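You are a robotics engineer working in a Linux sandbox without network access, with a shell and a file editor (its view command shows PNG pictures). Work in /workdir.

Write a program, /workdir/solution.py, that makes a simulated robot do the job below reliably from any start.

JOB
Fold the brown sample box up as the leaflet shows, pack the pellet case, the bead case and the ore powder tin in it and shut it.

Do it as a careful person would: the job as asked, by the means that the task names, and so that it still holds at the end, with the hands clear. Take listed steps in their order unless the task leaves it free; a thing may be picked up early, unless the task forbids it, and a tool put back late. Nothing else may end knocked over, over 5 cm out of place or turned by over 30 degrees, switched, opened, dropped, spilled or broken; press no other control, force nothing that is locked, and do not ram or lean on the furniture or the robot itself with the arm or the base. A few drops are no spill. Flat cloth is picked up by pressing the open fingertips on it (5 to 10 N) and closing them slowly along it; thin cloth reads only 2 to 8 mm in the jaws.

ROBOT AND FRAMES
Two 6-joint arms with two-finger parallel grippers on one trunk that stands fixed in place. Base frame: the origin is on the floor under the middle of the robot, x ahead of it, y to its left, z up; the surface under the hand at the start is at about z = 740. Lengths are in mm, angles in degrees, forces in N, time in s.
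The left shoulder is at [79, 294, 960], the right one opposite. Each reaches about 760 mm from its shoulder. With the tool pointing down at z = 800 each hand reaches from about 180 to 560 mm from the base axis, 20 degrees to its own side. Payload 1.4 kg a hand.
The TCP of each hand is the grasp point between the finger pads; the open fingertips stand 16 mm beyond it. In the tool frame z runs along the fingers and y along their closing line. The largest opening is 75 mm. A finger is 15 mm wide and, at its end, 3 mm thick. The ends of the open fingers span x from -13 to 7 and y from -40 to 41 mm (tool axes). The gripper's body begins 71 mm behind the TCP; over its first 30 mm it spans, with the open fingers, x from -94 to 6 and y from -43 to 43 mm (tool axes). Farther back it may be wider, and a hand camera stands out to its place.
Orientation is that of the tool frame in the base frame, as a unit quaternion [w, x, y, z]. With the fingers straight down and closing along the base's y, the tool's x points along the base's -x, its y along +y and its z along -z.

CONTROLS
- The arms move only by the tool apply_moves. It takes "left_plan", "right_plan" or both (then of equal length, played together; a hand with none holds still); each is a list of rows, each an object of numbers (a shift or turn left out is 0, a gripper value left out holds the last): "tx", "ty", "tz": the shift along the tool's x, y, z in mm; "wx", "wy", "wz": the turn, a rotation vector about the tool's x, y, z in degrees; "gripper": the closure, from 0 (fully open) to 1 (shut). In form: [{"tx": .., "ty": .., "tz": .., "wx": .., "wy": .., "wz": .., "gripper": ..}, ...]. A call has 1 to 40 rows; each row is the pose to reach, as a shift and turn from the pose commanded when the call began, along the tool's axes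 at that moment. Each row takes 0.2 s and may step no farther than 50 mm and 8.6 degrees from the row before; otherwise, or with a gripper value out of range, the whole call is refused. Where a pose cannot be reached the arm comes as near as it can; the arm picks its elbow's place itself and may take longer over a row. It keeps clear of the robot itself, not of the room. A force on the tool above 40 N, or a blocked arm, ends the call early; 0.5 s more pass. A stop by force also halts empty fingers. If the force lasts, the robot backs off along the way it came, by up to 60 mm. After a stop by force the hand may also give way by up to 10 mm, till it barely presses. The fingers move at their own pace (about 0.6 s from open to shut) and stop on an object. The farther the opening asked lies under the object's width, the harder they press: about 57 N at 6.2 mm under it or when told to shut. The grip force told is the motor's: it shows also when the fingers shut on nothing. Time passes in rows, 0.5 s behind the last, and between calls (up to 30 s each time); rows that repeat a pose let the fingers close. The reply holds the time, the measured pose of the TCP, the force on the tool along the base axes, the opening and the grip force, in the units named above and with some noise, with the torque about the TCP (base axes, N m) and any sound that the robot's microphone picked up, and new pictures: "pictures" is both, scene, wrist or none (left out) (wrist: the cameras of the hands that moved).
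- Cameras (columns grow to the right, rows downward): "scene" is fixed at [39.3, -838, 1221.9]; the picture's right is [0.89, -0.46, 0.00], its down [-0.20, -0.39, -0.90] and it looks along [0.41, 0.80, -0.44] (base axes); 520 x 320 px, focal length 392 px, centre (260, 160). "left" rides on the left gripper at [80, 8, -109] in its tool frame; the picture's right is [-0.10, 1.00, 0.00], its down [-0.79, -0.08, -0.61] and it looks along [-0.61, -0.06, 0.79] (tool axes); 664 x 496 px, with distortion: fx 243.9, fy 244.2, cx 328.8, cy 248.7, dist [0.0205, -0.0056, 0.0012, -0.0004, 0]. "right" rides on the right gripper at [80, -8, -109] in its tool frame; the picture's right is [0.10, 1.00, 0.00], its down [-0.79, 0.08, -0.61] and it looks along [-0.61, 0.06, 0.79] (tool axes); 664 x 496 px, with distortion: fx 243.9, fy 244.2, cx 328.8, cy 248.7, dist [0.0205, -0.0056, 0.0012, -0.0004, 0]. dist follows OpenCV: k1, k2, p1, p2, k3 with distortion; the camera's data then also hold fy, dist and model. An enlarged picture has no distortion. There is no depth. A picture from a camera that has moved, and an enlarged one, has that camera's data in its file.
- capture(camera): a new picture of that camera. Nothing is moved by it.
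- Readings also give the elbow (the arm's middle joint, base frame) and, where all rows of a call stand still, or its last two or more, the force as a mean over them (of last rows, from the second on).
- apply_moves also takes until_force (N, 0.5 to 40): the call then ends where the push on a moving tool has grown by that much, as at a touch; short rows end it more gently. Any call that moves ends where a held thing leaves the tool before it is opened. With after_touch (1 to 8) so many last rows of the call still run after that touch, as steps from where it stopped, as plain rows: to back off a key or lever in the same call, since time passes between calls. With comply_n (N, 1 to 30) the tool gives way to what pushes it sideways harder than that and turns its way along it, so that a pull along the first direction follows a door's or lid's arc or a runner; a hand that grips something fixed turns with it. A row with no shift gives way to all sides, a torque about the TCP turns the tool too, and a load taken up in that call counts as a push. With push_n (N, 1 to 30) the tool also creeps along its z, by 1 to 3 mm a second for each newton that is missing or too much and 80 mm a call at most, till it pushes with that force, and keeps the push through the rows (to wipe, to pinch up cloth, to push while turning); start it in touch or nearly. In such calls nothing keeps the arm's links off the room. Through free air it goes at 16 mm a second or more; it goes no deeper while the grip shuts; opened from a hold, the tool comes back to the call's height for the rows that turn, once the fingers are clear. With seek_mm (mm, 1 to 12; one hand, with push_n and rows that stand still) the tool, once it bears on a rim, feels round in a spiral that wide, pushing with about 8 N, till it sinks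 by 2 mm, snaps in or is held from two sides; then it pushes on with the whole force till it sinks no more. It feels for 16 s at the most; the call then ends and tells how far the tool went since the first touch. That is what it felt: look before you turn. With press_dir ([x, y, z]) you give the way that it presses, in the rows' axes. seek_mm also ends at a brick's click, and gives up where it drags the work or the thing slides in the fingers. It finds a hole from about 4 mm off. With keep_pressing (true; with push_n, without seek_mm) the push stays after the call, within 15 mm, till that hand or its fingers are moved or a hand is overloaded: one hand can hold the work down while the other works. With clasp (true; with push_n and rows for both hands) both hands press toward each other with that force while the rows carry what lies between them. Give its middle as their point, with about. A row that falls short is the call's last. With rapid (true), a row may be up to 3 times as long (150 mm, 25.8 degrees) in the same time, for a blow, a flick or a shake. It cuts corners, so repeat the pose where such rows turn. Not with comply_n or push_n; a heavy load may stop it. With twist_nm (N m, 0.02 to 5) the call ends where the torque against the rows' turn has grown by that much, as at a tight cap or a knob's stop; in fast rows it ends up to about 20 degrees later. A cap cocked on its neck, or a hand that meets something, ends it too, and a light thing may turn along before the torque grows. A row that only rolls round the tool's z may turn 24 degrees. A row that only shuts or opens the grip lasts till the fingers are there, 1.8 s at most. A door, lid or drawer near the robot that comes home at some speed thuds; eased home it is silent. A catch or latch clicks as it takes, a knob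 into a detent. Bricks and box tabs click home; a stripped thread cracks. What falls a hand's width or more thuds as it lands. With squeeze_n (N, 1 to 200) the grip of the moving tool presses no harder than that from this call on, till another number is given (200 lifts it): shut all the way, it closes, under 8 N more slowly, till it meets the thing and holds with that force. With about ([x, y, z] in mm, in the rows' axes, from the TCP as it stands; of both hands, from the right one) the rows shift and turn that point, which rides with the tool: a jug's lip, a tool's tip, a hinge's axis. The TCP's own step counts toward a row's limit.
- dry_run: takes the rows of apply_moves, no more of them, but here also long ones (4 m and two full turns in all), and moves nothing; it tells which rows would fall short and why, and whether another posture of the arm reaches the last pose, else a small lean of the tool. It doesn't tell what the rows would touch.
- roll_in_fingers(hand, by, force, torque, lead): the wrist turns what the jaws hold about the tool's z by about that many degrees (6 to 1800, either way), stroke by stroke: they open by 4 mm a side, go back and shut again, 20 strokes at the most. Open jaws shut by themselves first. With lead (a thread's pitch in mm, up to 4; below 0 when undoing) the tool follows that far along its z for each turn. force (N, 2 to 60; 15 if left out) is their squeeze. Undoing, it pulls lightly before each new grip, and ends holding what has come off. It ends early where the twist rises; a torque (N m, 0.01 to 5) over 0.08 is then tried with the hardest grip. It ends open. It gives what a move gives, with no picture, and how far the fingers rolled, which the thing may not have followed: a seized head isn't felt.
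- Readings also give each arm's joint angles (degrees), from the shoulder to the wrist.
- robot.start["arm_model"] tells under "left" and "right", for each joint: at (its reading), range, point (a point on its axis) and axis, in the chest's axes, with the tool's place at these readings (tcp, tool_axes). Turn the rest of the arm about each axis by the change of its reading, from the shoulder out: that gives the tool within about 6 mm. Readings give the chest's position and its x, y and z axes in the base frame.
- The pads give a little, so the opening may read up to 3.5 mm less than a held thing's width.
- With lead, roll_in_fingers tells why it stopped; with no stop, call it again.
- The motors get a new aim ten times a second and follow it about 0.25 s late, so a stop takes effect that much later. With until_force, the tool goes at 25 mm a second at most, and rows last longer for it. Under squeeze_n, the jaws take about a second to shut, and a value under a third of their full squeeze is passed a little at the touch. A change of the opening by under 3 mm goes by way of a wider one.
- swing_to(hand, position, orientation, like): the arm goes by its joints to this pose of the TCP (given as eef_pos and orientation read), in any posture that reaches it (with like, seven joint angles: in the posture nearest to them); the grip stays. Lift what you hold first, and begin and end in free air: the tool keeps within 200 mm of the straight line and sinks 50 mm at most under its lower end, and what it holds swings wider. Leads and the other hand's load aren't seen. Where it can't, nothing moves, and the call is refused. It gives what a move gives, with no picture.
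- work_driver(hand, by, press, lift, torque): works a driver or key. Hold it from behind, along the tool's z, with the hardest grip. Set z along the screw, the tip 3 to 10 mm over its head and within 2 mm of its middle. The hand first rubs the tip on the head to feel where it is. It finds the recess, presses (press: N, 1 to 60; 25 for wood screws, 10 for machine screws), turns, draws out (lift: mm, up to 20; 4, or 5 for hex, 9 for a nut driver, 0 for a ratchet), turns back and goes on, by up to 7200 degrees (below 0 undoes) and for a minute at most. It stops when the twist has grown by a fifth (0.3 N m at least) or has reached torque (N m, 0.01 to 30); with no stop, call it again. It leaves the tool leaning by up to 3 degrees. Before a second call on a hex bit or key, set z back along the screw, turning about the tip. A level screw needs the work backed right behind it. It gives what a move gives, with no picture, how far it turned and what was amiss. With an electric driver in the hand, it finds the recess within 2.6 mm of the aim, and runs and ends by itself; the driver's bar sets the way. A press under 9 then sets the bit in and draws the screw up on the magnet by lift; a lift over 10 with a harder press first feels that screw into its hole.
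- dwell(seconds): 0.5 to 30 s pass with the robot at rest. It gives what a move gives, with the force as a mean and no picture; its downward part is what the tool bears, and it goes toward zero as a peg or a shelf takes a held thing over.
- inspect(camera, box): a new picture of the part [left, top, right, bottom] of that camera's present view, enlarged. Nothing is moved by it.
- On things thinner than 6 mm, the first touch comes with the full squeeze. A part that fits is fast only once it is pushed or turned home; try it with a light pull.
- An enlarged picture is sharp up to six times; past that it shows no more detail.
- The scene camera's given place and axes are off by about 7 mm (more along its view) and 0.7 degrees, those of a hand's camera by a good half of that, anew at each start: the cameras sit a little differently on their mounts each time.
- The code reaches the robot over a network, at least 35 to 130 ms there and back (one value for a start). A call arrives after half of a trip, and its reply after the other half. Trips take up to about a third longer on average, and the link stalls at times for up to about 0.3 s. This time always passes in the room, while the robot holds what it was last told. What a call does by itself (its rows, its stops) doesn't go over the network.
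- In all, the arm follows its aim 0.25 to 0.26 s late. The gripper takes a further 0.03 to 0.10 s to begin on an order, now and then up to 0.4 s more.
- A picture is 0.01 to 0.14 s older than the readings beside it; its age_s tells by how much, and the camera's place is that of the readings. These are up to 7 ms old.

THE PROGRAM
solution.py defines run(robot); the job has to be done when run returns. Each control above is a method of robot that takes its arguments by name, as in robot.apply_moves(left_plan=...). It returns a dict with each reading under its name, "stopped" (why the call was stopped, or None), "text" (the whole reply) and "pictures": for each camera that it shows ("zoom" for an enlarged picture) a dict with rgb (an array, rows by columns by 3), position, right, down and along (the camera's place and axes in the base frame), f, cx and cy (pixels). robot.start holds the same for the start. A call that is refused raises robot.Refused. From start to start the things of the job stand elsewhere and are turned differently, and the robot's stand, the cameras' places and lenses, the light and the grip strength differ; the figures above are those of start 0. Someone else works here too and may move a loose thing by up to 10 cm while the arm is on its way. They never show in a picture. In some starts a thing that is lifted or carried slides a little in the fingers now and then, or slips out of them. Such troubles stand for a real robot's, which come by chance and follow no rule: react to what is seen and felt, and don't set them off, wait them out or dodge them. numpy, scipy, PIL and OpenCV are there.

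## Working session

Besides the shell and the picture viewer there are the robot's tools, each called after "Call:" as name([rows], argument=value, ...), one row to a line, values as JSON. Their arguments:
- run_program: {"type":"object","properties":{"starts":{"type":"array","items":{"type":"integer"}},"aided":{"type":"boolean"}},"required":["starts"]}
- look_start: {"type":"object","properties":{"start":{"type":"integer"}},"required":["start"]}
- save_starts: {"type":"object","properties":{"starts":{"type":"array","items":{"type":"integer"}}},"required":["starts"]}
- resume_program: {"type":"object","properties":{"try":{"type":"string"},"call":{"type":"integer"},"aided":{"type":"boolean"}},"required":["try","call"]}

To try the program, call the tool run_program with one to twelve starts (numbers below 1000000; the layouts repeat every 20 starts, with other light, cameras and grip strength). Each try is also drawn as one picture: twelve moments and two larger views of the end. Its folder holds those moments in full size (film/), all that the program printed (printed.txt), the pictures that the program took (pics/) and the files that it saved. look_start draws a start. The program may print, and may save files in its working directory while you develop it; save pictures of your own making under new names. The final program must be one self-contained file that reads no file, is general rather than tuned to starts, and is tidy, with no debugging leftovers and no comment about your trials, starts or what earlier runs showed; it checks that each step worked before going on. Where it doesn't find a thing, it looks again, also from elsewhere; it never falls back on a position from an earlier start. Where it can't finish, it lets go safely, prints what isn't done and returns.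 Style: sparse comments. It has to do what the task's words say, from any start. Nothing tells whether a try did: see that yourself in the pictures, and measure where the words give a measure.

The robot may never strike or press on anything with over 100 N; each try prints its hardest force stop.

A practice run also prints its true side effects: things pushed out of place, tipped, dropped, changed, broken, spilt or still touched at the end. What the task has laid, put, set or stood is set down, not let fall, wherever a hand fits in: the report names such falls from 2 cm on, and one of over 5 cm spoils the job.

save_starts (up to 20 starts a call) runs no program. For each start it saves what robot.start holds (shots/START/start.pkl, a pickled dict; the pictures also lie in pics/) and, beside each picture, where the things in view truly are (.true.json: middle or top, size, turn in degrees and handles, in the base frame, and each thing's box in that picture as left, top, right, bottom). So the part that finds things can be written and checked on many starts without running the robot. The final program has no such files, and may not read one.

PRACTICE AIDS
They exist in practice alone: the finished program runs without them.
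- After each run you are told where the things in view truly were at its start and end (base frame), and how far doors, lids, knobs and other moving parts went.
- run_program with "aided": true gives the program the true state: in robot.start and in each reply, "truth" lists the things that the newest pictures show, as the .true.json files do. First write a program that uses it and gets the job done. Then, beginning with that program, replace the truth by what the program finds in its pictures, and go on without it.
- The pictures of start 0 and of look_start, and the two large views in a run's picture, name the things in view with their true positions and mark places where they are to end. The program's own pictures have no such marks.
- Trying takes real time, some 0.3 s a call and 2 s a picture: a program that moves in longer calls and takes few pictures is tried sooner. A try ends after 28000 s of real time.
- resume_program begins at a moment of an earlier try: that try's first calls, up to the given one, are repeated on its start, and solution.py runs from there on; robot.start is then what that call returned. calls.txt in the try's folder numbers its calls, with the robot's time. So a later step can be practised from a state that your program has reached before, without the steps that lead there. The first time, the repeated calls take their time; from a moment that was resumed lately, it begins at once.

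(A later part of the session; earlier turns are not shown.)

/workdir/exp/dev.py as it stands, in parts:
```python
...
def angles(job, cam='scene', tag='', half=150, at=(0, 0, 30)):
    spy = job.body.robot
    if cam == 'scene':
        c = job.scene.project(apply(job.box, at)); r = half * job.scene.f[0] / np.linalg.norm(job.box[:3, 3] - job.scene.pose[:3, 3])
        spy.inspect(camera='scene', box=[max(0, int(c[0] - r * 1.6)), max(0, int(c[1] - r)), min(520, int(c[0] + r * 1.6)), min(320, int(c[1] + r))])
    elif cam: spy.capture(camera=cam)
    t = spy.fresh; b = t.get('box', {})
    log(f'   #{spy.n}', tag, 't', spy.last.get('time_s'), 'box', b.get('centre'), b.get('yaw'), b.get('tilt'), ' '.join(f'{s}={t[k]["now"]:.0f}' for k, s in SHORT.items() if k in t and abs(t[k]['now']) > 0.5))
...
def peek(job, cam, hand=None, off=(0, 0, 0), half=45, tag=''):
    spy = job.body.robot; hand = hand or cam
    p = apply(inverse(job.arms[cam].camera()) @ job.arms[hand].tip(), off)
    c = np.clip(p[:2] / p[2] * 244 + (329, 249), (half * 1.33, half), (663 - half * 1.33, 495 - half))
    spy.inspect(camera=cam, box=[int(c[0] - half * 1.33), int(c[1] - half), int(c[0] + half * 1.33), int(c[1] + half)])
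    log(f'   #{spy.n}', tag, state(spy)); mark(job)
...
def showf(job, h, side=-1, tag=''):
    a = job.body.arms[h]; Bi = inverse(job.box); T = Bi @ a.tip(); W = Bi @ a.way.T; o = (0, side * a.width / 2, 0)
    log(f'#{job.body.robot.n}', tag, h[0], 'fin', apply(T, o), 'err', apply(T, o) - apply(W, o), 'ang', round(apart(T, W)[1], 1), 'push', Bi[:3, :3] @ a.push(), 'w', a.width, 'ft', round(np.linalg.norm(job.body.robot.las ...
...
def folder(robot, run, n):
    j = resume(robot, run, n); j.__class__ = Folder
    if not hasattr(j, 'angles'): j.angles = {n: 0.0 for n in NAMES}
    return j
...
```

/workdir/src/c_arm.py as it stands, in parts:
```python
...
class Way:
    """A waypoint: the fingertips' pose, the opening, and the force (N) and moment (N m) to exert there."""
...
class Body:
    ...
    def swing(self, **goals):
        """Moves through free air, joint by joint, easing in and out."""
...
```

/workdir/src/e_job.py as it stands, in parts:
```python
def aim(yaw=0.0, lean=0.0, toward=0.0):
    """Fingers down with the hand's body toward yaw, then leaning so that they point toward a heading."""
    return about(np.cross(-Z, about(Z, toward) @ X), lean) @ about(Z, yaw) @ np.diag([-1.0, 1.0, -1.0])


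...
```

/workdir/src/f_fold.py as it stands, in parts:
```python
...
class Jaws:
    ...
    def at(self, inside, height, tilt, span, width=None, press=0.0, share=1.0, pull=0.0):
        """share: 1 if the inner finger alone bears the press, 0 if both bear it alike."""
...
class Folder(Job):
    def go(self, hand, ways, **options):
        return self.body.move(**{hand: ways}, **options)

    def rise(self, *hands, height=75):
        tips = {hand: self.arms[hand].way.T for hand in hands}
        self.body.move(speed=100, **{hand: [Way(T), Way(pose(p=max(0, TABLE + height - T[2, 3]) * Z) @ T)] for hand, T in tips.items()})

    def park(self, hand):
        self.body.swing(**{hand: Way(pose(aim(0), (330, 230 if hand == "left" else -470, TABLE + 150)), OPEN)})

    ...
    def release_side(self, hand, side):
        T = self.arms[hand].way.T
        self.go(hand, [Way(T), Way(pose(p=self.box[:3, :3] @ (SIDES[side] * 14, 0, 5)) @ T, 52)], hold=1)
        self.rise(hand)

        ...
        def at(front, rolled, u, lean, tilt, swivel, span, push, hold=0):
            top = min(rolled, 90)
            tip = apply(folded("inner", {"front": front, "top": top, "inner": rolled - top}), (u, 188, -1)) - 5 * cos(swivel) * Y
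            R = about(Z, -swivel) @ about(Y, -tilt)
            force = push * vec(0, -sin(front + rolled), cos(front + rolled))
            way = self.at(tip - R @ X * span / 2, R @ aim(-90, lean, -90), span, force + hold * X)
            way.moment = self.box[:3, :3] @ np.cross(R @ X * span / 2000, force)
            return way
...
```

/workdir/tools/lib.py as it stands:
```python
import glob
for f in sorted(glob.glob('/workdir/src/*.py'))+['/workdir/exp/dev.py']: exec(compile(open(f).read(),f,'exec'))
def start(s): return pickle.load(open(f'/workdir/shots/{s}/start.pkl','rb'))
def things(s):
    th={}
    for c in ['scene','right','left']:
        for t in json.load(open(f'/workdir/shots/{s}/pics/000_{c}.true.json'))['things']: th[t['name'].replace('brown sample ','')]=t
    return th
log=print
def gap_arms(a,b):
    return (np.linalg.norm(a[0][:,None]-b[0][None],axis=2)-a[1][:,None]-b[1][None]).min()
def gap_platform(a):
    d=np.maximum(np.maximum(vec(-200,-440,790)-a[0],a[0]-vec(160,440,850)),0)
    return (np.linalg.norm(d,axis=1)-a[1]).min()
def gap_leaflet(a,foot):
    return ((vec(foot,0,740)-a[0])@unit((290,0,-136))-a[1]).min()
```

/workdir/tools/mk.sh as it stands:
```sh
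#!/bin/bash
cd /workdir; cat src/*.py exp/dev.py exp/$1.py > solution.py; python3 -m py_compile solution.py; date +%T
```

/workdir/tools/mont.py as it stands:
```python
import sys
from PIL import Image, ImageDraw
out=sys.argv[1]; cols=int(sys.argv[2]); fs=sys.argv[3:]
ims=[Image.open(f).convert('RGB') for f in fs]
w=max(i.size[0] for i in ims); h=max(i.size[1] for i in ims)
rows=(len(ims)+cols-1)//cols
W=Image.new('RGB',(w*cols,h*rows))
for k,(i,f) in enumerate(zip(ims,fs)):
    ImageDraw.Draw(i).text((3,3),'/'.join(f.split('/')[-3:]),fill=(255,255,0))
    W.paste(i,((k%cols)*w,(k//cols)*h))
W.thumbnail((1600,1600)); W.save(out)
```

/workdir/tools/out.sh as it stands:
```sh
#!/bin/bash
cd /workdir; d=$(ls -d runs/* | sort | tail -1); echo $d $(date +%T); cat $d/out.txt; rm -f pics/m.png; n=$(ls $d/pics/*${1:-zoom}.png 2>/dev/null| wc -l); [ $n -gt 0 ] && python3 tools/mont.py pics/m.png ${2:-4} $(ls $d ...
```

Call:
resume_program(try="031_start0", call=170, aided=true)

```text
start 0: the program ran to its end; ended at 406 s after 55 calls; force stops 0; side effects: sample box left side is still touched; picture: runs/038_start0/film.png
truly, at the start (base frame, mm): brown sample box middle [387.0, -86.0, 741.0], turned -175.0 degrees; pellet case middle [370.0, 231.0, 749.0], turned 29.0 degrees; brown sample box inside top [387.0, -88.0, 743.0], turned -175.0 degrees; bead case middle [542.0, 243.0, 749.0], turned -145.0 degrees; ore powder tin middle [607.0, 152.0, 749.0], turned -128.0 degrees; brown sample box inner wall middle [371.0, 88.0, 741.0], turned to -0.0 degrees (shut 90.0, open 0.0); brown sample box right side middle [277.0, -96.0, 741.0], turned to -0.0 degrees (shut 90.0, open 0.0); brown sample box right front ear middle [266.0, 18.0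, 741.0], turned to -0.0 degrees (shut 90.0, open 0.0); brown sample box wall top middle [374.0, 59.0, 741.0], turned to -0.0 degrees (shut 90.0, open 0.0); brown sample box front wall middle [376.0, 29.0, 741.0], turned to -0.0 degrees (shut 90.0, open 0.0); brown sample box right back ear middle [288.0, -211.0, 741.0], turned to 0.0 degrees (shut 90.0, open 0.0); brown sample box left front ear middle [486.0, 39.0, 741.0], turned to -0.0 degrees (shut 90.0, open 0.0); brown sample box back wall middle [398.0, -201.0, 741.0], turned to -0.0 degrees (shut 90.0, open 0.0); brown sample box left side middle [497.0, -76.0, 741.0], turned to -0.0 degrees (shut 90.0, open 0.0); brown sample box right lid wing middle [308.0, -324.0, 741.0], turned to 0.0 degrees (shut 90.0, open 0.0); brown sample box left back ear middle [508.0, -190.0, 741.0], turned to 0.0 degrees (shut 90.0, open 0.0)
truly, at the end (base frame, mm): brown sample box middle [367.0, -97.0, 741.0], turned -178.0 degrees; pellet case middle [370.0, 231.0, 749.0], turned 29.0 degrees; brown sample box inside top [367.0, -99.0, 743.0], turned -178.0 degrees; bead case middle [542.0, 243.0, 749.0], turned -145.0 degrees; brown sample box left side middle [451.0, -94.0, 768.0], turned to 90.9 degrees (shut 90.0, open 0.0); brown sample box left back ear middle [425.0, -182.0, 768.0], turned to 87.9 degrees (shut 90.0, open 0.0); brown sample box inner wall middle [363.0, -1.0, 800.0], turned to 55.1 degrees (shut 90.0, open 0.0); brown sample box right front ear middle [302.0, -10.0, 774.0], turned to 81.1 degrees (shut 90.0, open 0.0); brown sample box wall top middle [362.0, 24.0, 786.0], turned to 50.2 degrees (shut 90.0, open 0.0); brown sample box front wall middle [363.0, 8.0, 762.0], turned to 51.3 degrees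 (shut 90.0, open 0.0); brown sample box back wall middle [372.0, -213.0, 742.0], turned to 0.1 degrees (shut 90.0, open 0.0); brown sample box left front ear middle [418.0, -8.0, 768.0], turned to 88.0 degrees (shut 90.0, open 0.0); brown sample box right side middle [278.0, -101.0, 768.0], turned to 77.4 degrees (shut 90.0, open 0.0); brown sample box right back ear middle [310.0, -187.0, 774.0], turned to 88.0 degrees (shut 90.0, open 0.0); sample box leaflet middle [627.0, -130.0, 885.0], turned -90.0 degrees; brown sample box left lid wing middle [477.0, -323.0, 742.0], turned to 0.3 degrees (shut 90.0, open 0.0)
truly, parts that move: brown sample box inner wall turns from 90 (shut) to 0 (open) degrees: -0 at the start, -0 to 110.6 on the way, 55.1 at the end; brown sample box right side turns from 90 (shut) to 0 (open) degrees: -0 at the start, -0 to 89.7 on the way, 77.4 at the end; brown sample box right front ear turns from 90 (shut) to 0 (open) degrees: -0 at the start, -0 to 114 on the way, 81.1 at the end; brown sample box wall top turns from 90 (shut) to 0 (open) degrees: -0 at the start, -0 to 94.5 on the way, 50.2 at the end; brown sample box front wall turns from 90 (shut) to 0 (open) degrees: -0 at the start, -0 to 90.6 on the way, 51.3 at the end; brown sample box right back ear turns from 90 (shut) to 0 (open) degrees: 0 at the start, 0 to 88.2 on the way, 88 at the end; brown sample box left front ear turns from 90 (shut) to 0 (open) degrees: -0 at the start, -0 to 92.2 on the way, 88 at the end; brown sample box back wall turns from 90 (shut) to 0 (open) degrees: -0 at the start, -1.3 to 0.1 on the way, 0.1 at the end
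```

```bash
cd /workdir && tools/out.sh | tail -29
```

```text
   #192 OBS t 372.8 box [363.0, -134.0, 741.0] -179.0 0 Rs=70.6 Ls=89 Rfe=74.8 Lfe=86.1 Rbe=88.1 Lbe=87.9 fw=47.2 top=23.4 iw=1.5
   #194 OBS t 375.8 box [361.0, -96.0, 741.0] -179.0 0 Rs=70.6 Ls=88.5 Rfe=74.8 Lfe=85.5 Rbe=88.1 Lbe=87.9 fw=46.6 top=23.4 iw=1.5
#197  l fin [-44.1  56.8  70.8] err [-2.1 12.3 -6. ] ang 2.2 push [-0.9 -1.7 -2.1] w 73.9 ft 8
   #198  t 385.5 box [361.0, -96.0, 741.0] -179.0 0 Rs=71.2 Ls=88.5 Rfe=114 Lfe=90.2 Rbe=88.1 Lbe=87.9 fw=90.6 top=55.2 iw=11.8
#199  l fin [-32.7  47.7  66.8] err [-4.6  5.8 -4.3] ang 1.5 push [ 4.3 -1.3 -5.7] w 63.8 ft 7
   #200  t 386.6 box [361.0, -96.0, 741.0] -179.0 0 Rs=83.3 Ls=88.6 Rfe=102.1 Lfe=90.1 Rbe=88.1 Lbe=87.9 fw=90.5 top=64.8 iw=10.8
#201  l fin [-28.5  43.6  56.5] err [-0.4  4.5 -2.2] ang 1.1 push [ 1.7 -0.3 -5.1] w 59.8 ft 8
   #202  t 387.8 box [361.0, -96.0, 741.0] -179.0 0 Rs=88.8 Ls=88.7 Rfe=90 Lfe=90 Rbe=88.1 Lbe=87.9 fw=90.5 top=79.6 iw=11.7
#203  l fin [-26.7  45.1  44.8] err [ 1.4  5.  -0.1] ang 1.3 push [ 1.2  1.1 -5.7] w 59.8 ft 9
   #204  t 389.1 box [361.0, -96.0, 741.0] -179.0 0 Rs=89.2 Ls=89 Rfe=89.9 Lfe=89.9 Rbe=88.1 Lbe=87.9 fw=90.4 top=89.9 iw=18.8
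#205  l fin [-24.6  48.4  38.3] err [5.4 4.7 2.3] ang 1.3 push [-1.9  2.1 -5. ] w 73.9 ft 6
   #206  t 390.1 box [361.0, -96.0, 741.0] -179.0 0 Rs=89.4 Ls=89.2 Rfe=89.8 Lfe=89.7 Rbe=88.1 Lbe=87.9 fw=90.2 top=92.3 iw=27.5
#207  l fin [-28.3  52.9  32.1] err [ 1.7  6.4 -1.4] ang 1.8 push [-0.7  2.5 -4.4] w 73.9 ft 6
   #208  t 392.4 box [361.0, -95.0, 742.0] -179.0 0 Rs=89.6 Ls=89.4 Rfe=89.6 Lfe=89.6 Rbe=88.1 Lbe=87.9 fw=89.9 top=93.4 iw=38.9
#209  l fin [-36.2  57.4  23.6] err [-6.2  6.7 -7.7] ang 1.7 push [ 0.2  3.2 -1.7] w 60.0 ft 5
   #210  t 394.7 box [362.0, -95.0, 742.0] -179.0 0 Rs=89.7 Ls=89.5 Rfe=89.6 Lfe=89.6 Rbe=88.1 Lbe=87.9 fw=89.3 top=94.2 iw=47.2
#211  l fin [-34.4  66.9  23. ] err [-4.4 11.8 -3.1] ang 2.5 push [ 0.4  2.3 -2.1] w 36.2 ft 5
   #212  t 396.0 box [362.0, -94.0, 742.0] -180.0 0 Rs=89.7 Ls=89.5 Rfe=89.7 Lfe=89.8 Rbe=88.1 Lbe=87.9 fw=88.6 top=94.5 iw=55.7
#213  l fin [-39.3  68.3  24.2] err [-9.  -0.2  5.6] ang 4.2 push [ 3.5 -0.1 -9.1] w 19.2 ft 9
   #214  t 397.1 box [366.0, -98.0, 741.0] -177.0 0 Rs=89.4 Ls=90.1 Rfe=92.1 Lfe=92.2 Rbe=88 Lbe=87.9 fw=90.6 top=79.4 iw=86
#215 11.5 l fin [-38.7  70.1  24.7] err [-9.  -2.7  4.6] ang 3.9 push [ 2.6  0.2 -5. ] w 17.5 ft 5
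   #216  t 398.6 box [366.0, -98.0, 741.0] -177.0 0 Rs=88.7 Ls=90.3 Rfe=90 Lfe=90 Rbe=88 Lbe=87.9 fw=90.4 top=76.4 iw=90.9
#217 21.0 l fin [-38.9  71.2  24.6] err [-9.1 -2.5  4.6] ang 3.9 push [ 2.4  0.4 -4.4] w 15.8 ft 6
   #218  t 400.0 box [366.0, -98.0, 741.0] -177.0 0 Rs=88.6 Ls=90.3 Rfe=90 Lfe=90 Rbe=88 Lbe=87.9 fw=90.5 top=73.4 iw=96.1
#219 27.6 l fin [-39.8  75.8  24.6] err [-9.4 -0.8  4.6] ang 4.3 push [ 2.4  0.3 -4.6] w 9.8 ft 4
   #220  t 401.6 box [366.0, -99.0, 741.0] -177.0 0 Rs=88.6 Ls=90.5 Rfe=90 Lfe=90 Rbe=88 Lbe=87.9 fw=90.5 top=69.4 iw=110.6
#221 57.7 l fin [-40.1  75.8  24.6] err [-9.6 -1.2  4.5] ang 5.4 push [ 2.4  0.4 -4.5] w 8.9 ft 4
   #222  t 403.0 box [366.0, -99.0, 741.0] -177.0 0 Rs=88.6 Ls=90.5 Rfe=90 Lfe=90 Rbe=88 Lbe=87.9 fw=90.5 top=69.5 iw=110.5
   #225 OBS t 405.9 box [367.0, -97.0, 741.0] -178.0 0 Rs=77.4 Ls=90.9 Lfe=88 Rbe=88 Lbe=87.9 fw=51.3 top=50.2 iw=55.1
```

View /workdir/pics/m.png

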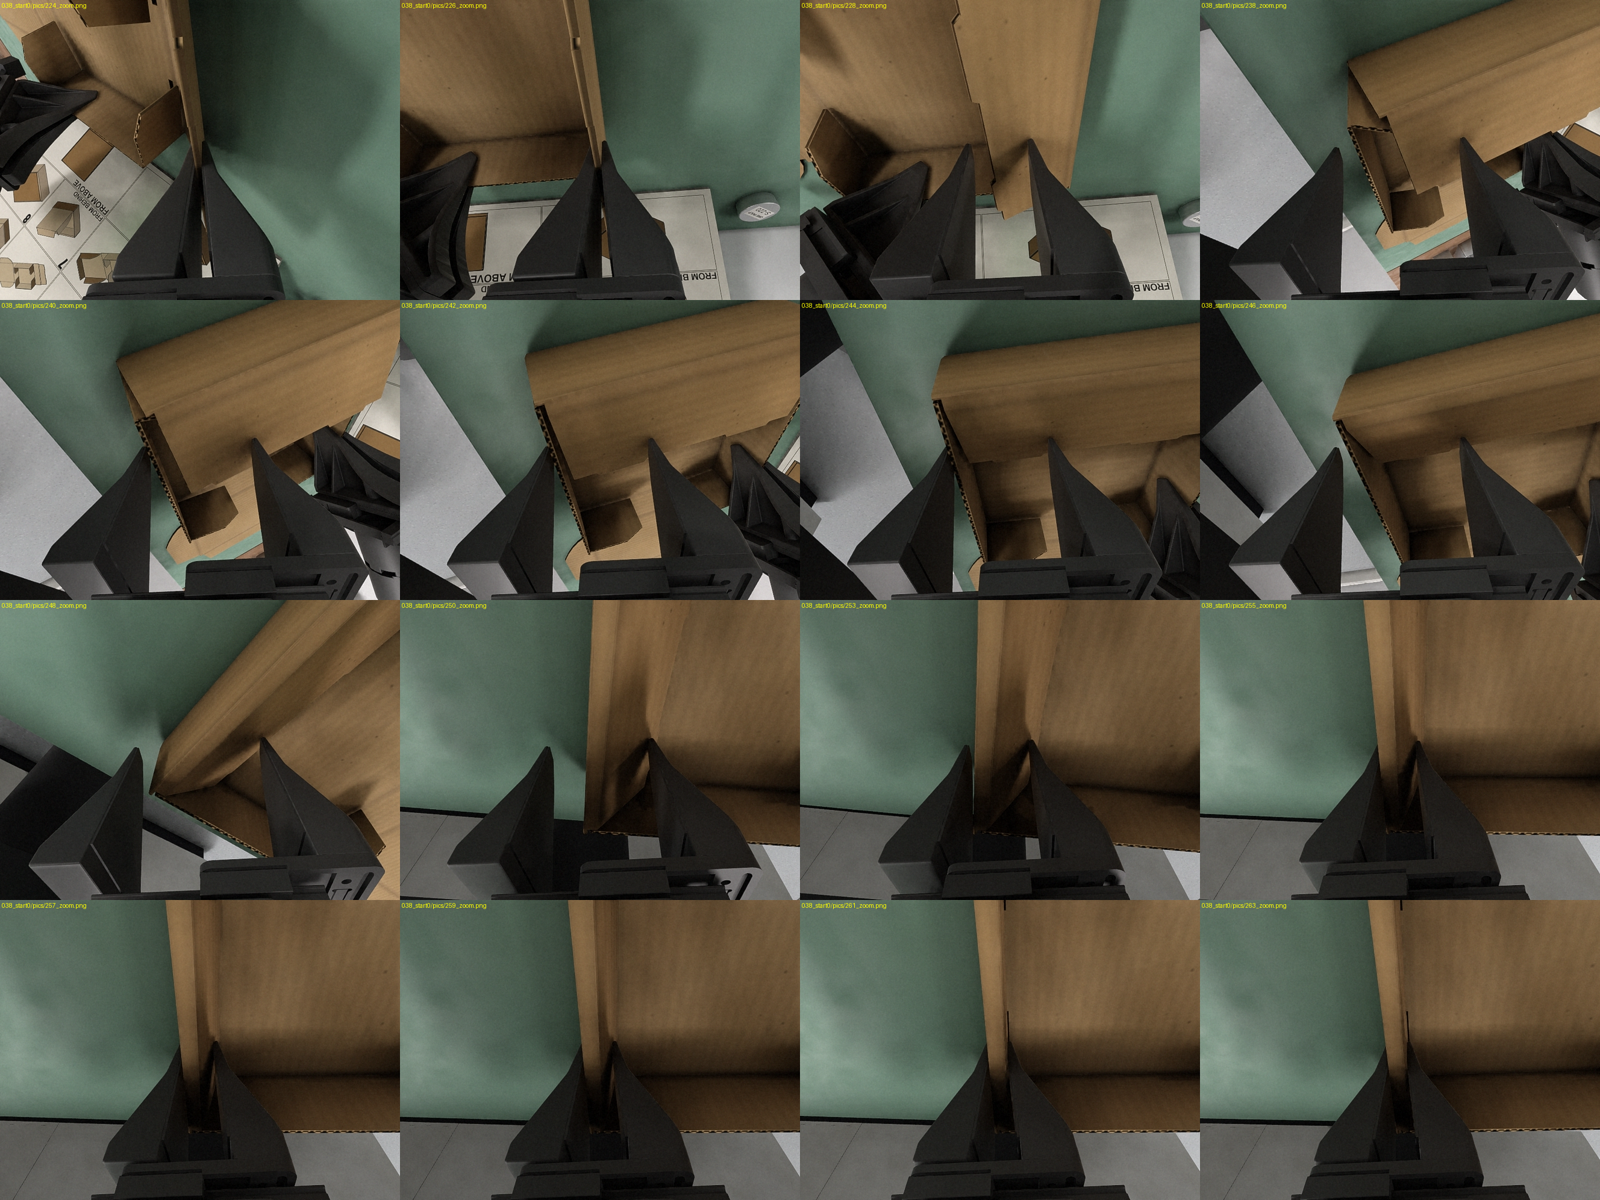

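```bash
cd /workdir && cat > exp/e16.py <<'E'
def run(robot):
    j = folder(robot, '038', 222); T = j.arms['left'].way.T
    def st(tag): showf(j, 'left', 1, tag=f"{tag} grip {j.arms['left'].grip_force}"); peek(j, 'left', half=70)
    for n in (20, 12, 8):
        j.go('left', Way(T, 0), hold=3, squeeze_n=n); st(n)
    j.go('left', Way(T, 0, -8 * Z), hold=2); st('press')
    j.go('left', Way(T, 0, -8 * Z), hold=3, squeeze_n=5); st('5')
    j.go('left', Way(T, 0), hold=3, squeeze_n=2); st('2')
    j.go('left', Way(T, 40), hold=1); j.rise('left', height=100); j.observe('left')
E
tools/mk.sh e16
```

```text
02:57:59
```

Call:
resume_program(try="038_start0", call=222, aided=true)

```text
start 0: the program ran to its end; ended at 416 s after 15 calls; force stops 0; side effects: sample box left side is still touched; picture: runs/039_start0/film.png
truly, at the start (base frame, mm): brown sample box middle [387.0, -86.0, 741.0], turned -175.0 degrees; pellet case middle [370.0, 231.0, 749.0], turned 29.0 degrees; brown sample box inside top [387.0, -88.0, 743.0], turned -175.0 degrees; bead case middle [542.0, 243.0, 749.0], turned -145.0 degrees; ore powder tin middle [607.0, 152.0, 749.0], turned -128.0 degrees; brown sample box inner wall middle [371.0, 88.0, 741.0], turned to -0.0 degrees (shut 90.0, open 0.0); brown sample box right side middle [277.0, -96.0, 741.0], turned to -0.0 degrees (shut 90.0, open 0.0); brown sample box right front ear middle [266.0, 18.0, 741.0], turned to -0.0 degrees (shut 90.0, open 0.0); brown sample box wall top middle [374.0, 59.0, 741.0], turned to -0.0 degrees (shut 90.0, open 0.0); brown sample box front wall middle [376.0, 29.0, 741.0], turned to -0.0 degrees (shut 90.0, open 0.0); brown sample box right back ear middle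 [288.0, -211.0, 741.0], turned to 0.0 degrees (shut 90.0, open 0.0); brown sample box left front ear middle [486.0, 39.0, 741.0], turned to -0.0 degrees (shut 90.0, open 0.0); brown sample box back wall middle [398.0, -201.0, 741.0], turned to -0.0 degrees (shut 90.0, open 0.0); brown sample box left side middle [497.0, -76.0, 741.0], turned to -0.0 degrees (shut 90.0, open 0.0); brown sample box right lid wing middle [308.0, -324.0, 741.0], turned to 0.0 degrees (shut 90.0, open 0.0); brown sample box left back ear middle [508.0, -190.0, 741.0], turned to 0.0 degrees (shut 90.0, open 0.0)
truly, at the end (base frame, mm): brown sample box middle [367.0, -98.0, 741.0], turned -177.0 degrees; pellet case middle [370.0, 231.0, 749.0], turned 29.0 degrees; brown sample box inside top [367.0, -100.0, 743.0], turned -177.0 degrees; bead case middle [542.0, 243.0, 749.0], turned -145.0 degrees; brown sample box left side middle [450.0, -94.0, 768.0], turned to 90.8 degrees (shut 90.0, open 0.0); brown sample box left back ear middle [425.0, -182.0, 768.0], turned to 87.9 degrees (shut 90.0, open 0.0); brown sample box wall top middle [363.0, -12.0, 795.0], turned to 76.2 degrees (shut 90.0, open 0.0); brown sample box inner wall middle [363.0, -16.0, 770.0], turned to 102.8 degrees (shut 90.0, open 0.0); brown sample box front wall middle [363.0, -9.0, 768.0], turned to 89.6 degrees (shut 90.0, open 0.0); brown sample box back wall middle [373.0, -214.0, 741.0], turned to 0.1 degrees (shut 90.0, open 0.0); brown sample box right side middle [282.0, -102.0, 768.0], turned to 88.6 degrees (shut 90.0, open 0.0); brown sample box right back ear middle [316.0, -187.0, 769.0], turned to 88.0 degrees (shut 90.0, open 0.0); sample box leaflet middle [627.0, -130.0, 885.0], turned -90.0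 degrees; brown sample box left lid wing middle [478.0, -323.0, 742.0], turned to 0.3 degrees (shut 90.0, open 0.0); brown sample box lid middle [378.0, -324.0, 742.0], turned to -0.1 degrees (shut 90.0, open 0.0); brown sample box right lid wing middle [278.0, -332.0, 742.0], turned to 0.2 degrees (shut 90.0, open 0.0)
truly, parts that move: brown sample box inner wall turns from 90 (shut) to 0 (open) degrees: -0 at the start, -0 to 110.6 on the way, 102.8 at the end; brown sample box right side turns from 90 (shut) to 0 (open) degrees: -0 at the start, -0 to 89.7 on the way, 88.6 at the end; brown sample box right front ear turns from 90 (shut) to 0 (open) degrees: -0 at the start, -0 to 114 on the way, 89.6 at the end; brown sample box wall top turns from 90 (shut) to 0 (open) degrees: -0 at the start, -0 to 94.5 on the way, 76.2 at the end; brown sample box front wall turns from 90 (shut) to 0 (open) degrees: -0 at the start, -0 to 90.6 on the way, 89.6 at the end; brown sample box right back ear turns from 90 (shut) to 0 (open) degrees: 0 at the start, 0 to 88.2 on the way, 88 at the end; brown sample box left front ear turns from 90 (shut) to 0 (open) degrees: -0 at the start, -0 to 92.2 on the way, 89.6 at the end; brown sample box back wall turns from 90 (shut) to 0 (open) degrees: -0 at the start, -1.3 to 0.1 on the way, 0.1 at the end
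```

```bash
cd /workdir && tools/out.sh | tail -29
```

```text
runs/039_start0 03:01:39
#223 20 grip 24.8 l fin [-39.5  76.2  24.6] err [-9.1 -0.8  4.5] ang 5.3 push [ 2.3  0.3 -4.2] w 9.1 ft 4
   #224  t 404.5 box [367.0, -99.0, 741.0] -177.0 0 Rs=88.5 Ls=90.6 Rfe=90 Lfe=90 Rbe=88 Lbe=87.9 fw=90.4 top=69.6 iw=110.4
#225 12 grip 13.3 l fin [-39.7  76.1  24.5] err [-9.3 -0.6  4.5] ang 4.8 push [ 2.3  0.3 -4.2] w 9.6 ft 4
   #226  t 406.0 box [367.0, -99.0, 741.0] -177.0 0 Rs=88.5 Ls=90.6 Rfe=90 Lfe=90 Rbe=88 Lbe=87.9 fw=90.4 top=69.9 iw=110.2
#227 8 grip 8.6 l fin [-39.4  76.1  24.6] err [-9.1 -0.3  4.5] ang 4.0 push [ 2.3  0.2 -4.2] w 10.1 ft 3
   #228  t 407.6 box [367.0, -99.0, 741.0] -177.0 0 Rs=88.3 Ls=90.6 Rfe=90 Lfe=90 Rbe=88 Lbe=87.9 fw=90.4 top=70 iw=110.1
#229 press grip 10.2 l fin [-40.6  75.2  23.8] err [-10.2  -1.1   3.7] ang 3.9 push [  2.3   0.4 -11.4] w 10.3 ft 10
   #230  t 409.2 box [367.0, -99.0, 741.0] -177.0 0 Rs=88.5 Ls=90.7 Rfe=90 Lfe=90 Rbe=88 Lbe=87.9 fw=90.4 top=74.1 iw=106.1
#231 5 grip 7.2 l fin [-40.5  75.3  23.8] err [-10.3  -0.9   3.7] ang 3.6 push [  2.3   0.4 -11.4] w 10.6 ft 9
   #232  t 410.7 box [367.0, -99.0, 741.0] -177.0 0 Rs=88.6 Ls=90.7 Rfe=90 Lfe=90 Rbe=88 Lbe=87.9 fw=90.4 top=75.5 iw=104.8
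#233 2 grip 6.0 l fin [-39.5  75.5  23.9] err [-9.2 -0.6  3.9] ang 3.2 push [ 2.1  0.4 -2.7] w 10.8 ft 3
   #234  t 412.6 box [367.0, -99.0, 741.0] -177.0 0 Rs=88.7 Ls=90.7 Rfe=90 Lfe=89.9 Rbe=88 Lbe=87.9 fw=90.4 top=76.5 iw=103.8
   #237 OBS t 415.4 box [367.0, -98.0, 741.0] -177.0 0 Rs=88.6 Ls=90.8 Lfe=89.6 Rbe=88 Lbe=87.9 fw=89.6 top=76.2 iw=102.8
```

```bash
cd /workdir
cat > exp/e16.py <<'E'
def run(robot):
    j = folder(robot, '038', 222); T = j.arms['left'].way.T
    def st(tag): showf(j, 'left', 1, tag=f"{tag} grip {j.arms['left'].grip_force}"); peek(j, 'left', half=70)
    j.go('left', Way(T, 0, -16 * Z), hold=2, squeeze_n=8); st('press')
    j.go('left', Way(T, 0, -16 * Z), hold=3, squeeze_n=4); st('4')
    j.go('left', [Way(T), Way(T, 20), Way(T, 40)], hold=1, squeeze_n=200 if 0 else 4); j.rise('left', height=100); j.observe('left')
    R = aim(-90, 10, -90)
    j.body.swing(left=j.at((-20, 86.3, 75), R, 50))
    j.go('left', [j.at((-20, 86.3, 56), R), j.at((-20, 86.3, 56), R, force=-10 * Z)]); st('10')
    j.go('left', [j.at((-20, 86.3, 56), R, force=-20 * Z)]); st('20')
    j.rise('left', height=100); j.release_side('right', 'far'); j.observe('left'); j.park('left'); angles(j)
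E
python3 tools/pre.py e16; tools/mk.sh e16
```

```text
checked; leads over limit: {}
03:01:59
```

Call:
resume_program(try="038_start0", call=222, aided=true)

```text
start 0: the program ran to its end; ended at 432 s after 18 calls; force stops 0; side effects: none; picture: runs/040_start0/film.png
truly, at the start (base frame, mm): brown sample box middle [387.0, -86.0, 741.0], turned -175.0 degrees; pellet case middle [370.0, 231.0, 749.0], turned 29.0 degrees; brown sample box inside top [387.0, -88.0, 743.0], turned -175.0 degrees; bead case middle [542.0, 243.0, 749.0], turned -145.0 degrees; ore powder tin middle [607.0, 152.0, 749.0], turned -128.0 degrees; brown sample box inner wall middle [371.0, 88.0, 741.0], turned to -0.0 degrees (shut 90.0, open 0.0); brown sample box right side middle [277.0, -96.0, 741.0], turned to -0.0 degrees (shut 90.0, open 0.0); brown sample box right front ear middle [266.0, 18.0, 741.0], turned to -0.0 degrees (shut 90.0, open 0.0); brown sample box wall top middle [374.0, 59.0, 741.0], turned to -0.0 degrees (shut 90.0, open 0.0); brown sample box front wall middle [376.0, 29.0, 741.0], turned to -0.0 degrees (shut 90.0, open 0.0); brown sample box right back ear middle [288.0, -211.0, 741.0], turned to 0.0 degrees (shut 90.0, open 0.0); brown sample box left front ear middle [486.0, 39.0, 741.0], turned to -0.0 degrees (shut 90.0, open 0.0); brown sample box back wall middle [398.0, -201.0, 741.0], turned to -0.0 degrees (shut 90.0, open 0.0); brown sample box left side middle [497.0, -76.0, 741.0], turned to -0.0 degrees (shut 90.0, open 0.0); brown sample box right lid wing middle [308.0, -324.0, 741.0], turned to 0.0 degrees (shut 90.0, open 0.0); brown sample box left back ear middle [508.0, -190.0, 741.0], turned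 to 0.0 degrees (shut 90.0, open 0.0)
truly, at the end (base frame, mm): brown sample box middle [367.0, -96.0, 741.0], turned -178.0 degrees; pellet case middle [370.0, 231.0, 749.0], turned 29.0 degrees; brown sample box inside top [367.0, -98.0, 743.0], turned -178.0 degrees; bead case middle [542.0, 243.0, 749.0], turned -145.0 degrees; ore powder tin middle [607.0, 152.0, 749.0], turned -128.0 degrees; brown sample box left side middle [451.0, -94.0, 768.0], turned to 90.7 degrees (shut 90.0, open 0.0); brown sample box left back ear middle [424.0, -181.0, 768.0], turned to 87.9 degrees (shut 90.0, open 0.0); brown sample box back wall middle [370.0, -212.0, 742.0], turned to 0.0 degrees (shut 90.0, open 0.0); sample box leaflet middle [627.0, -130.0, 885.0], turned -90.0 degrees; brown sample box wall top middle [365.0, -10.0, 795.0], turned to 80.0 degrees (shut 90.0, open 0.0); brown sample box inner wall middle [365.0, -14.0, 770.0], turned to 99.1 degrees (shut 90.0, open 0.0); brown sample box right back ear middle [314.0, -184.0, 769.0], turned to 88.0 degrees (shut 90.0, open 0.0); brown sample box front wall middle [365.0, -7.0, 768.0], turned to 89.6 degrees (shut 90.0, open 0.0); brown sample box right side middle [283.0, -98.0, 768.0], turned to 88.8 degrees (shut 90.0, open 0.0); brown sample box right front ear middle [310.0, -11.0, 769.0], turned to 89.6 degrees (shut 90.0, open 0.0); brown sample box left lid wing middle [473.0, -323.0, 742.0], turned to 0.3 degrees (shut 90.0, open 0.0)
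truly, parts that move: brown sample box inner wall turns from 90 (shut) to 0 (open) degrees: -0 at the start, -0 to 110.5 on the way, 99.1 at the end; brown sample box right side turns from 90 (shut) to 0 (open) degrees: -0 at the start, -0 to 88.8 on the way, 88.8 at the end; brown sample box right front ear turns from 90 (shut) to 0 (open) degrees: -0 at the start, -0 to 90 on the way, 89.6 at the end; brown sample box wall top turns from 90 (shut) to 0 (open) degrees: -0 at the start, -0 to 80.6 on the way, 80 at the end; brown sample box front wall turns from 90 (shut) to 0 (open) degrees: -0 at the start, -0 to 90.5 on the way, 89.6 at the end; brown sample box right back ear turns from 90 (shut) to 0 (open) degrees: 0 at the start, 0 to 88 on the way, 88 at the end; brown sample box left front ear turns from 90 (shut) to 0 (open) degrees: -0 at the start, -0 to -0 on the way, -0 at the end; brown sample box back wall turns from 90 (shut) to 0 (open) degrees: -0 at the start, -0 to 0.1 on the way, 0 at the end
```

```bash
cd /workdir && tools/out.sh | tail -29
```

```text
runs/040_start0 03:03:46
   #223 >>  ['heard: click, click']
#223 press grip 9.7 l fin [-40.7  75.5  15.4] err [-10.4  -0.6  -4.6] ang 3.7 push [  0.7   1.2 -14.6] w 10.8 ft 12
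   #224  t 405.3 box [367.0, -99.0, 741.0] -177.0 0 Rs=88.8 Ls=90.7 Rfe=89.8 Rbe=88 Lbe=87.9 fw=90.3 top=80.6 iw=99.9
#225 4 grip 5.3 l fin [-41.3  75.6  13.9] err [-11.   -0.5  -6.1] ang 3.5 push [  0.6   1.3 -14. ] w 10.8 ft 12
   #226  t 406.8 box [367.0, -99.0, 741.0] -177.0 0 Rs=88.8 Ls=90.7 Rfe=89.8 Rbe=88 Lbe=87.9 fw=90.3 top=80.6 iw=99.8
   #229 OBS t 411.6 box [367.0, -98.0, 741.0] -177.0 0 Rs=88.8 Ls=90.7 Rfe=89.6 Rbe=88 Lbe=87.9 fw=89.6 top=80 iw=99.1
#231 10 grip 0.1 l fin [ 2.7 83.8 56.8] err [-2.2 -2.5  0.8] ang 0.8 push [  0.1   0.  -13.4] w 49.9 ft 14
   #232  t 418.7 box [366.0, -98.0, 741.0] -177.0 0 Rs=88.8 Ls=90.7 Rfe=89.6 Rbe=88 Lbe=87.9 fw=89.6 top=80 iw=99.1
#233 20 grip 0.0 l fin [ 1.3 84.5 55.9] err [-3.6 -1.8 -0.1] ang 0.8 push [  0.    0.2 -23.1] w 49.9 ft 23
   #234  t 420.1 box [366.0, -98.0, 741.0] -177.0 0 Rs=88.8 Ls=90.7 Rfe=89.6 Rbe=88 Lbe=87.9 fw=89.6 top=80 iw=99.1
   #238 OBS t 426.1 box [367.0, -96.0, 741.0] -178.0 0 Rs=88.8 Ls=90.7 Rfe=89.6 Rbe=88 Lbe=87.9 fw=89.6 top=80 iw=99.1
   #240  t 431.6 box [367.0, -96.0, 741.0] -178.0 0 Rs=89 Ls=91 Rfe=90 Rbe=88 Lbe=88 fw=90 top=80 iw=99
```

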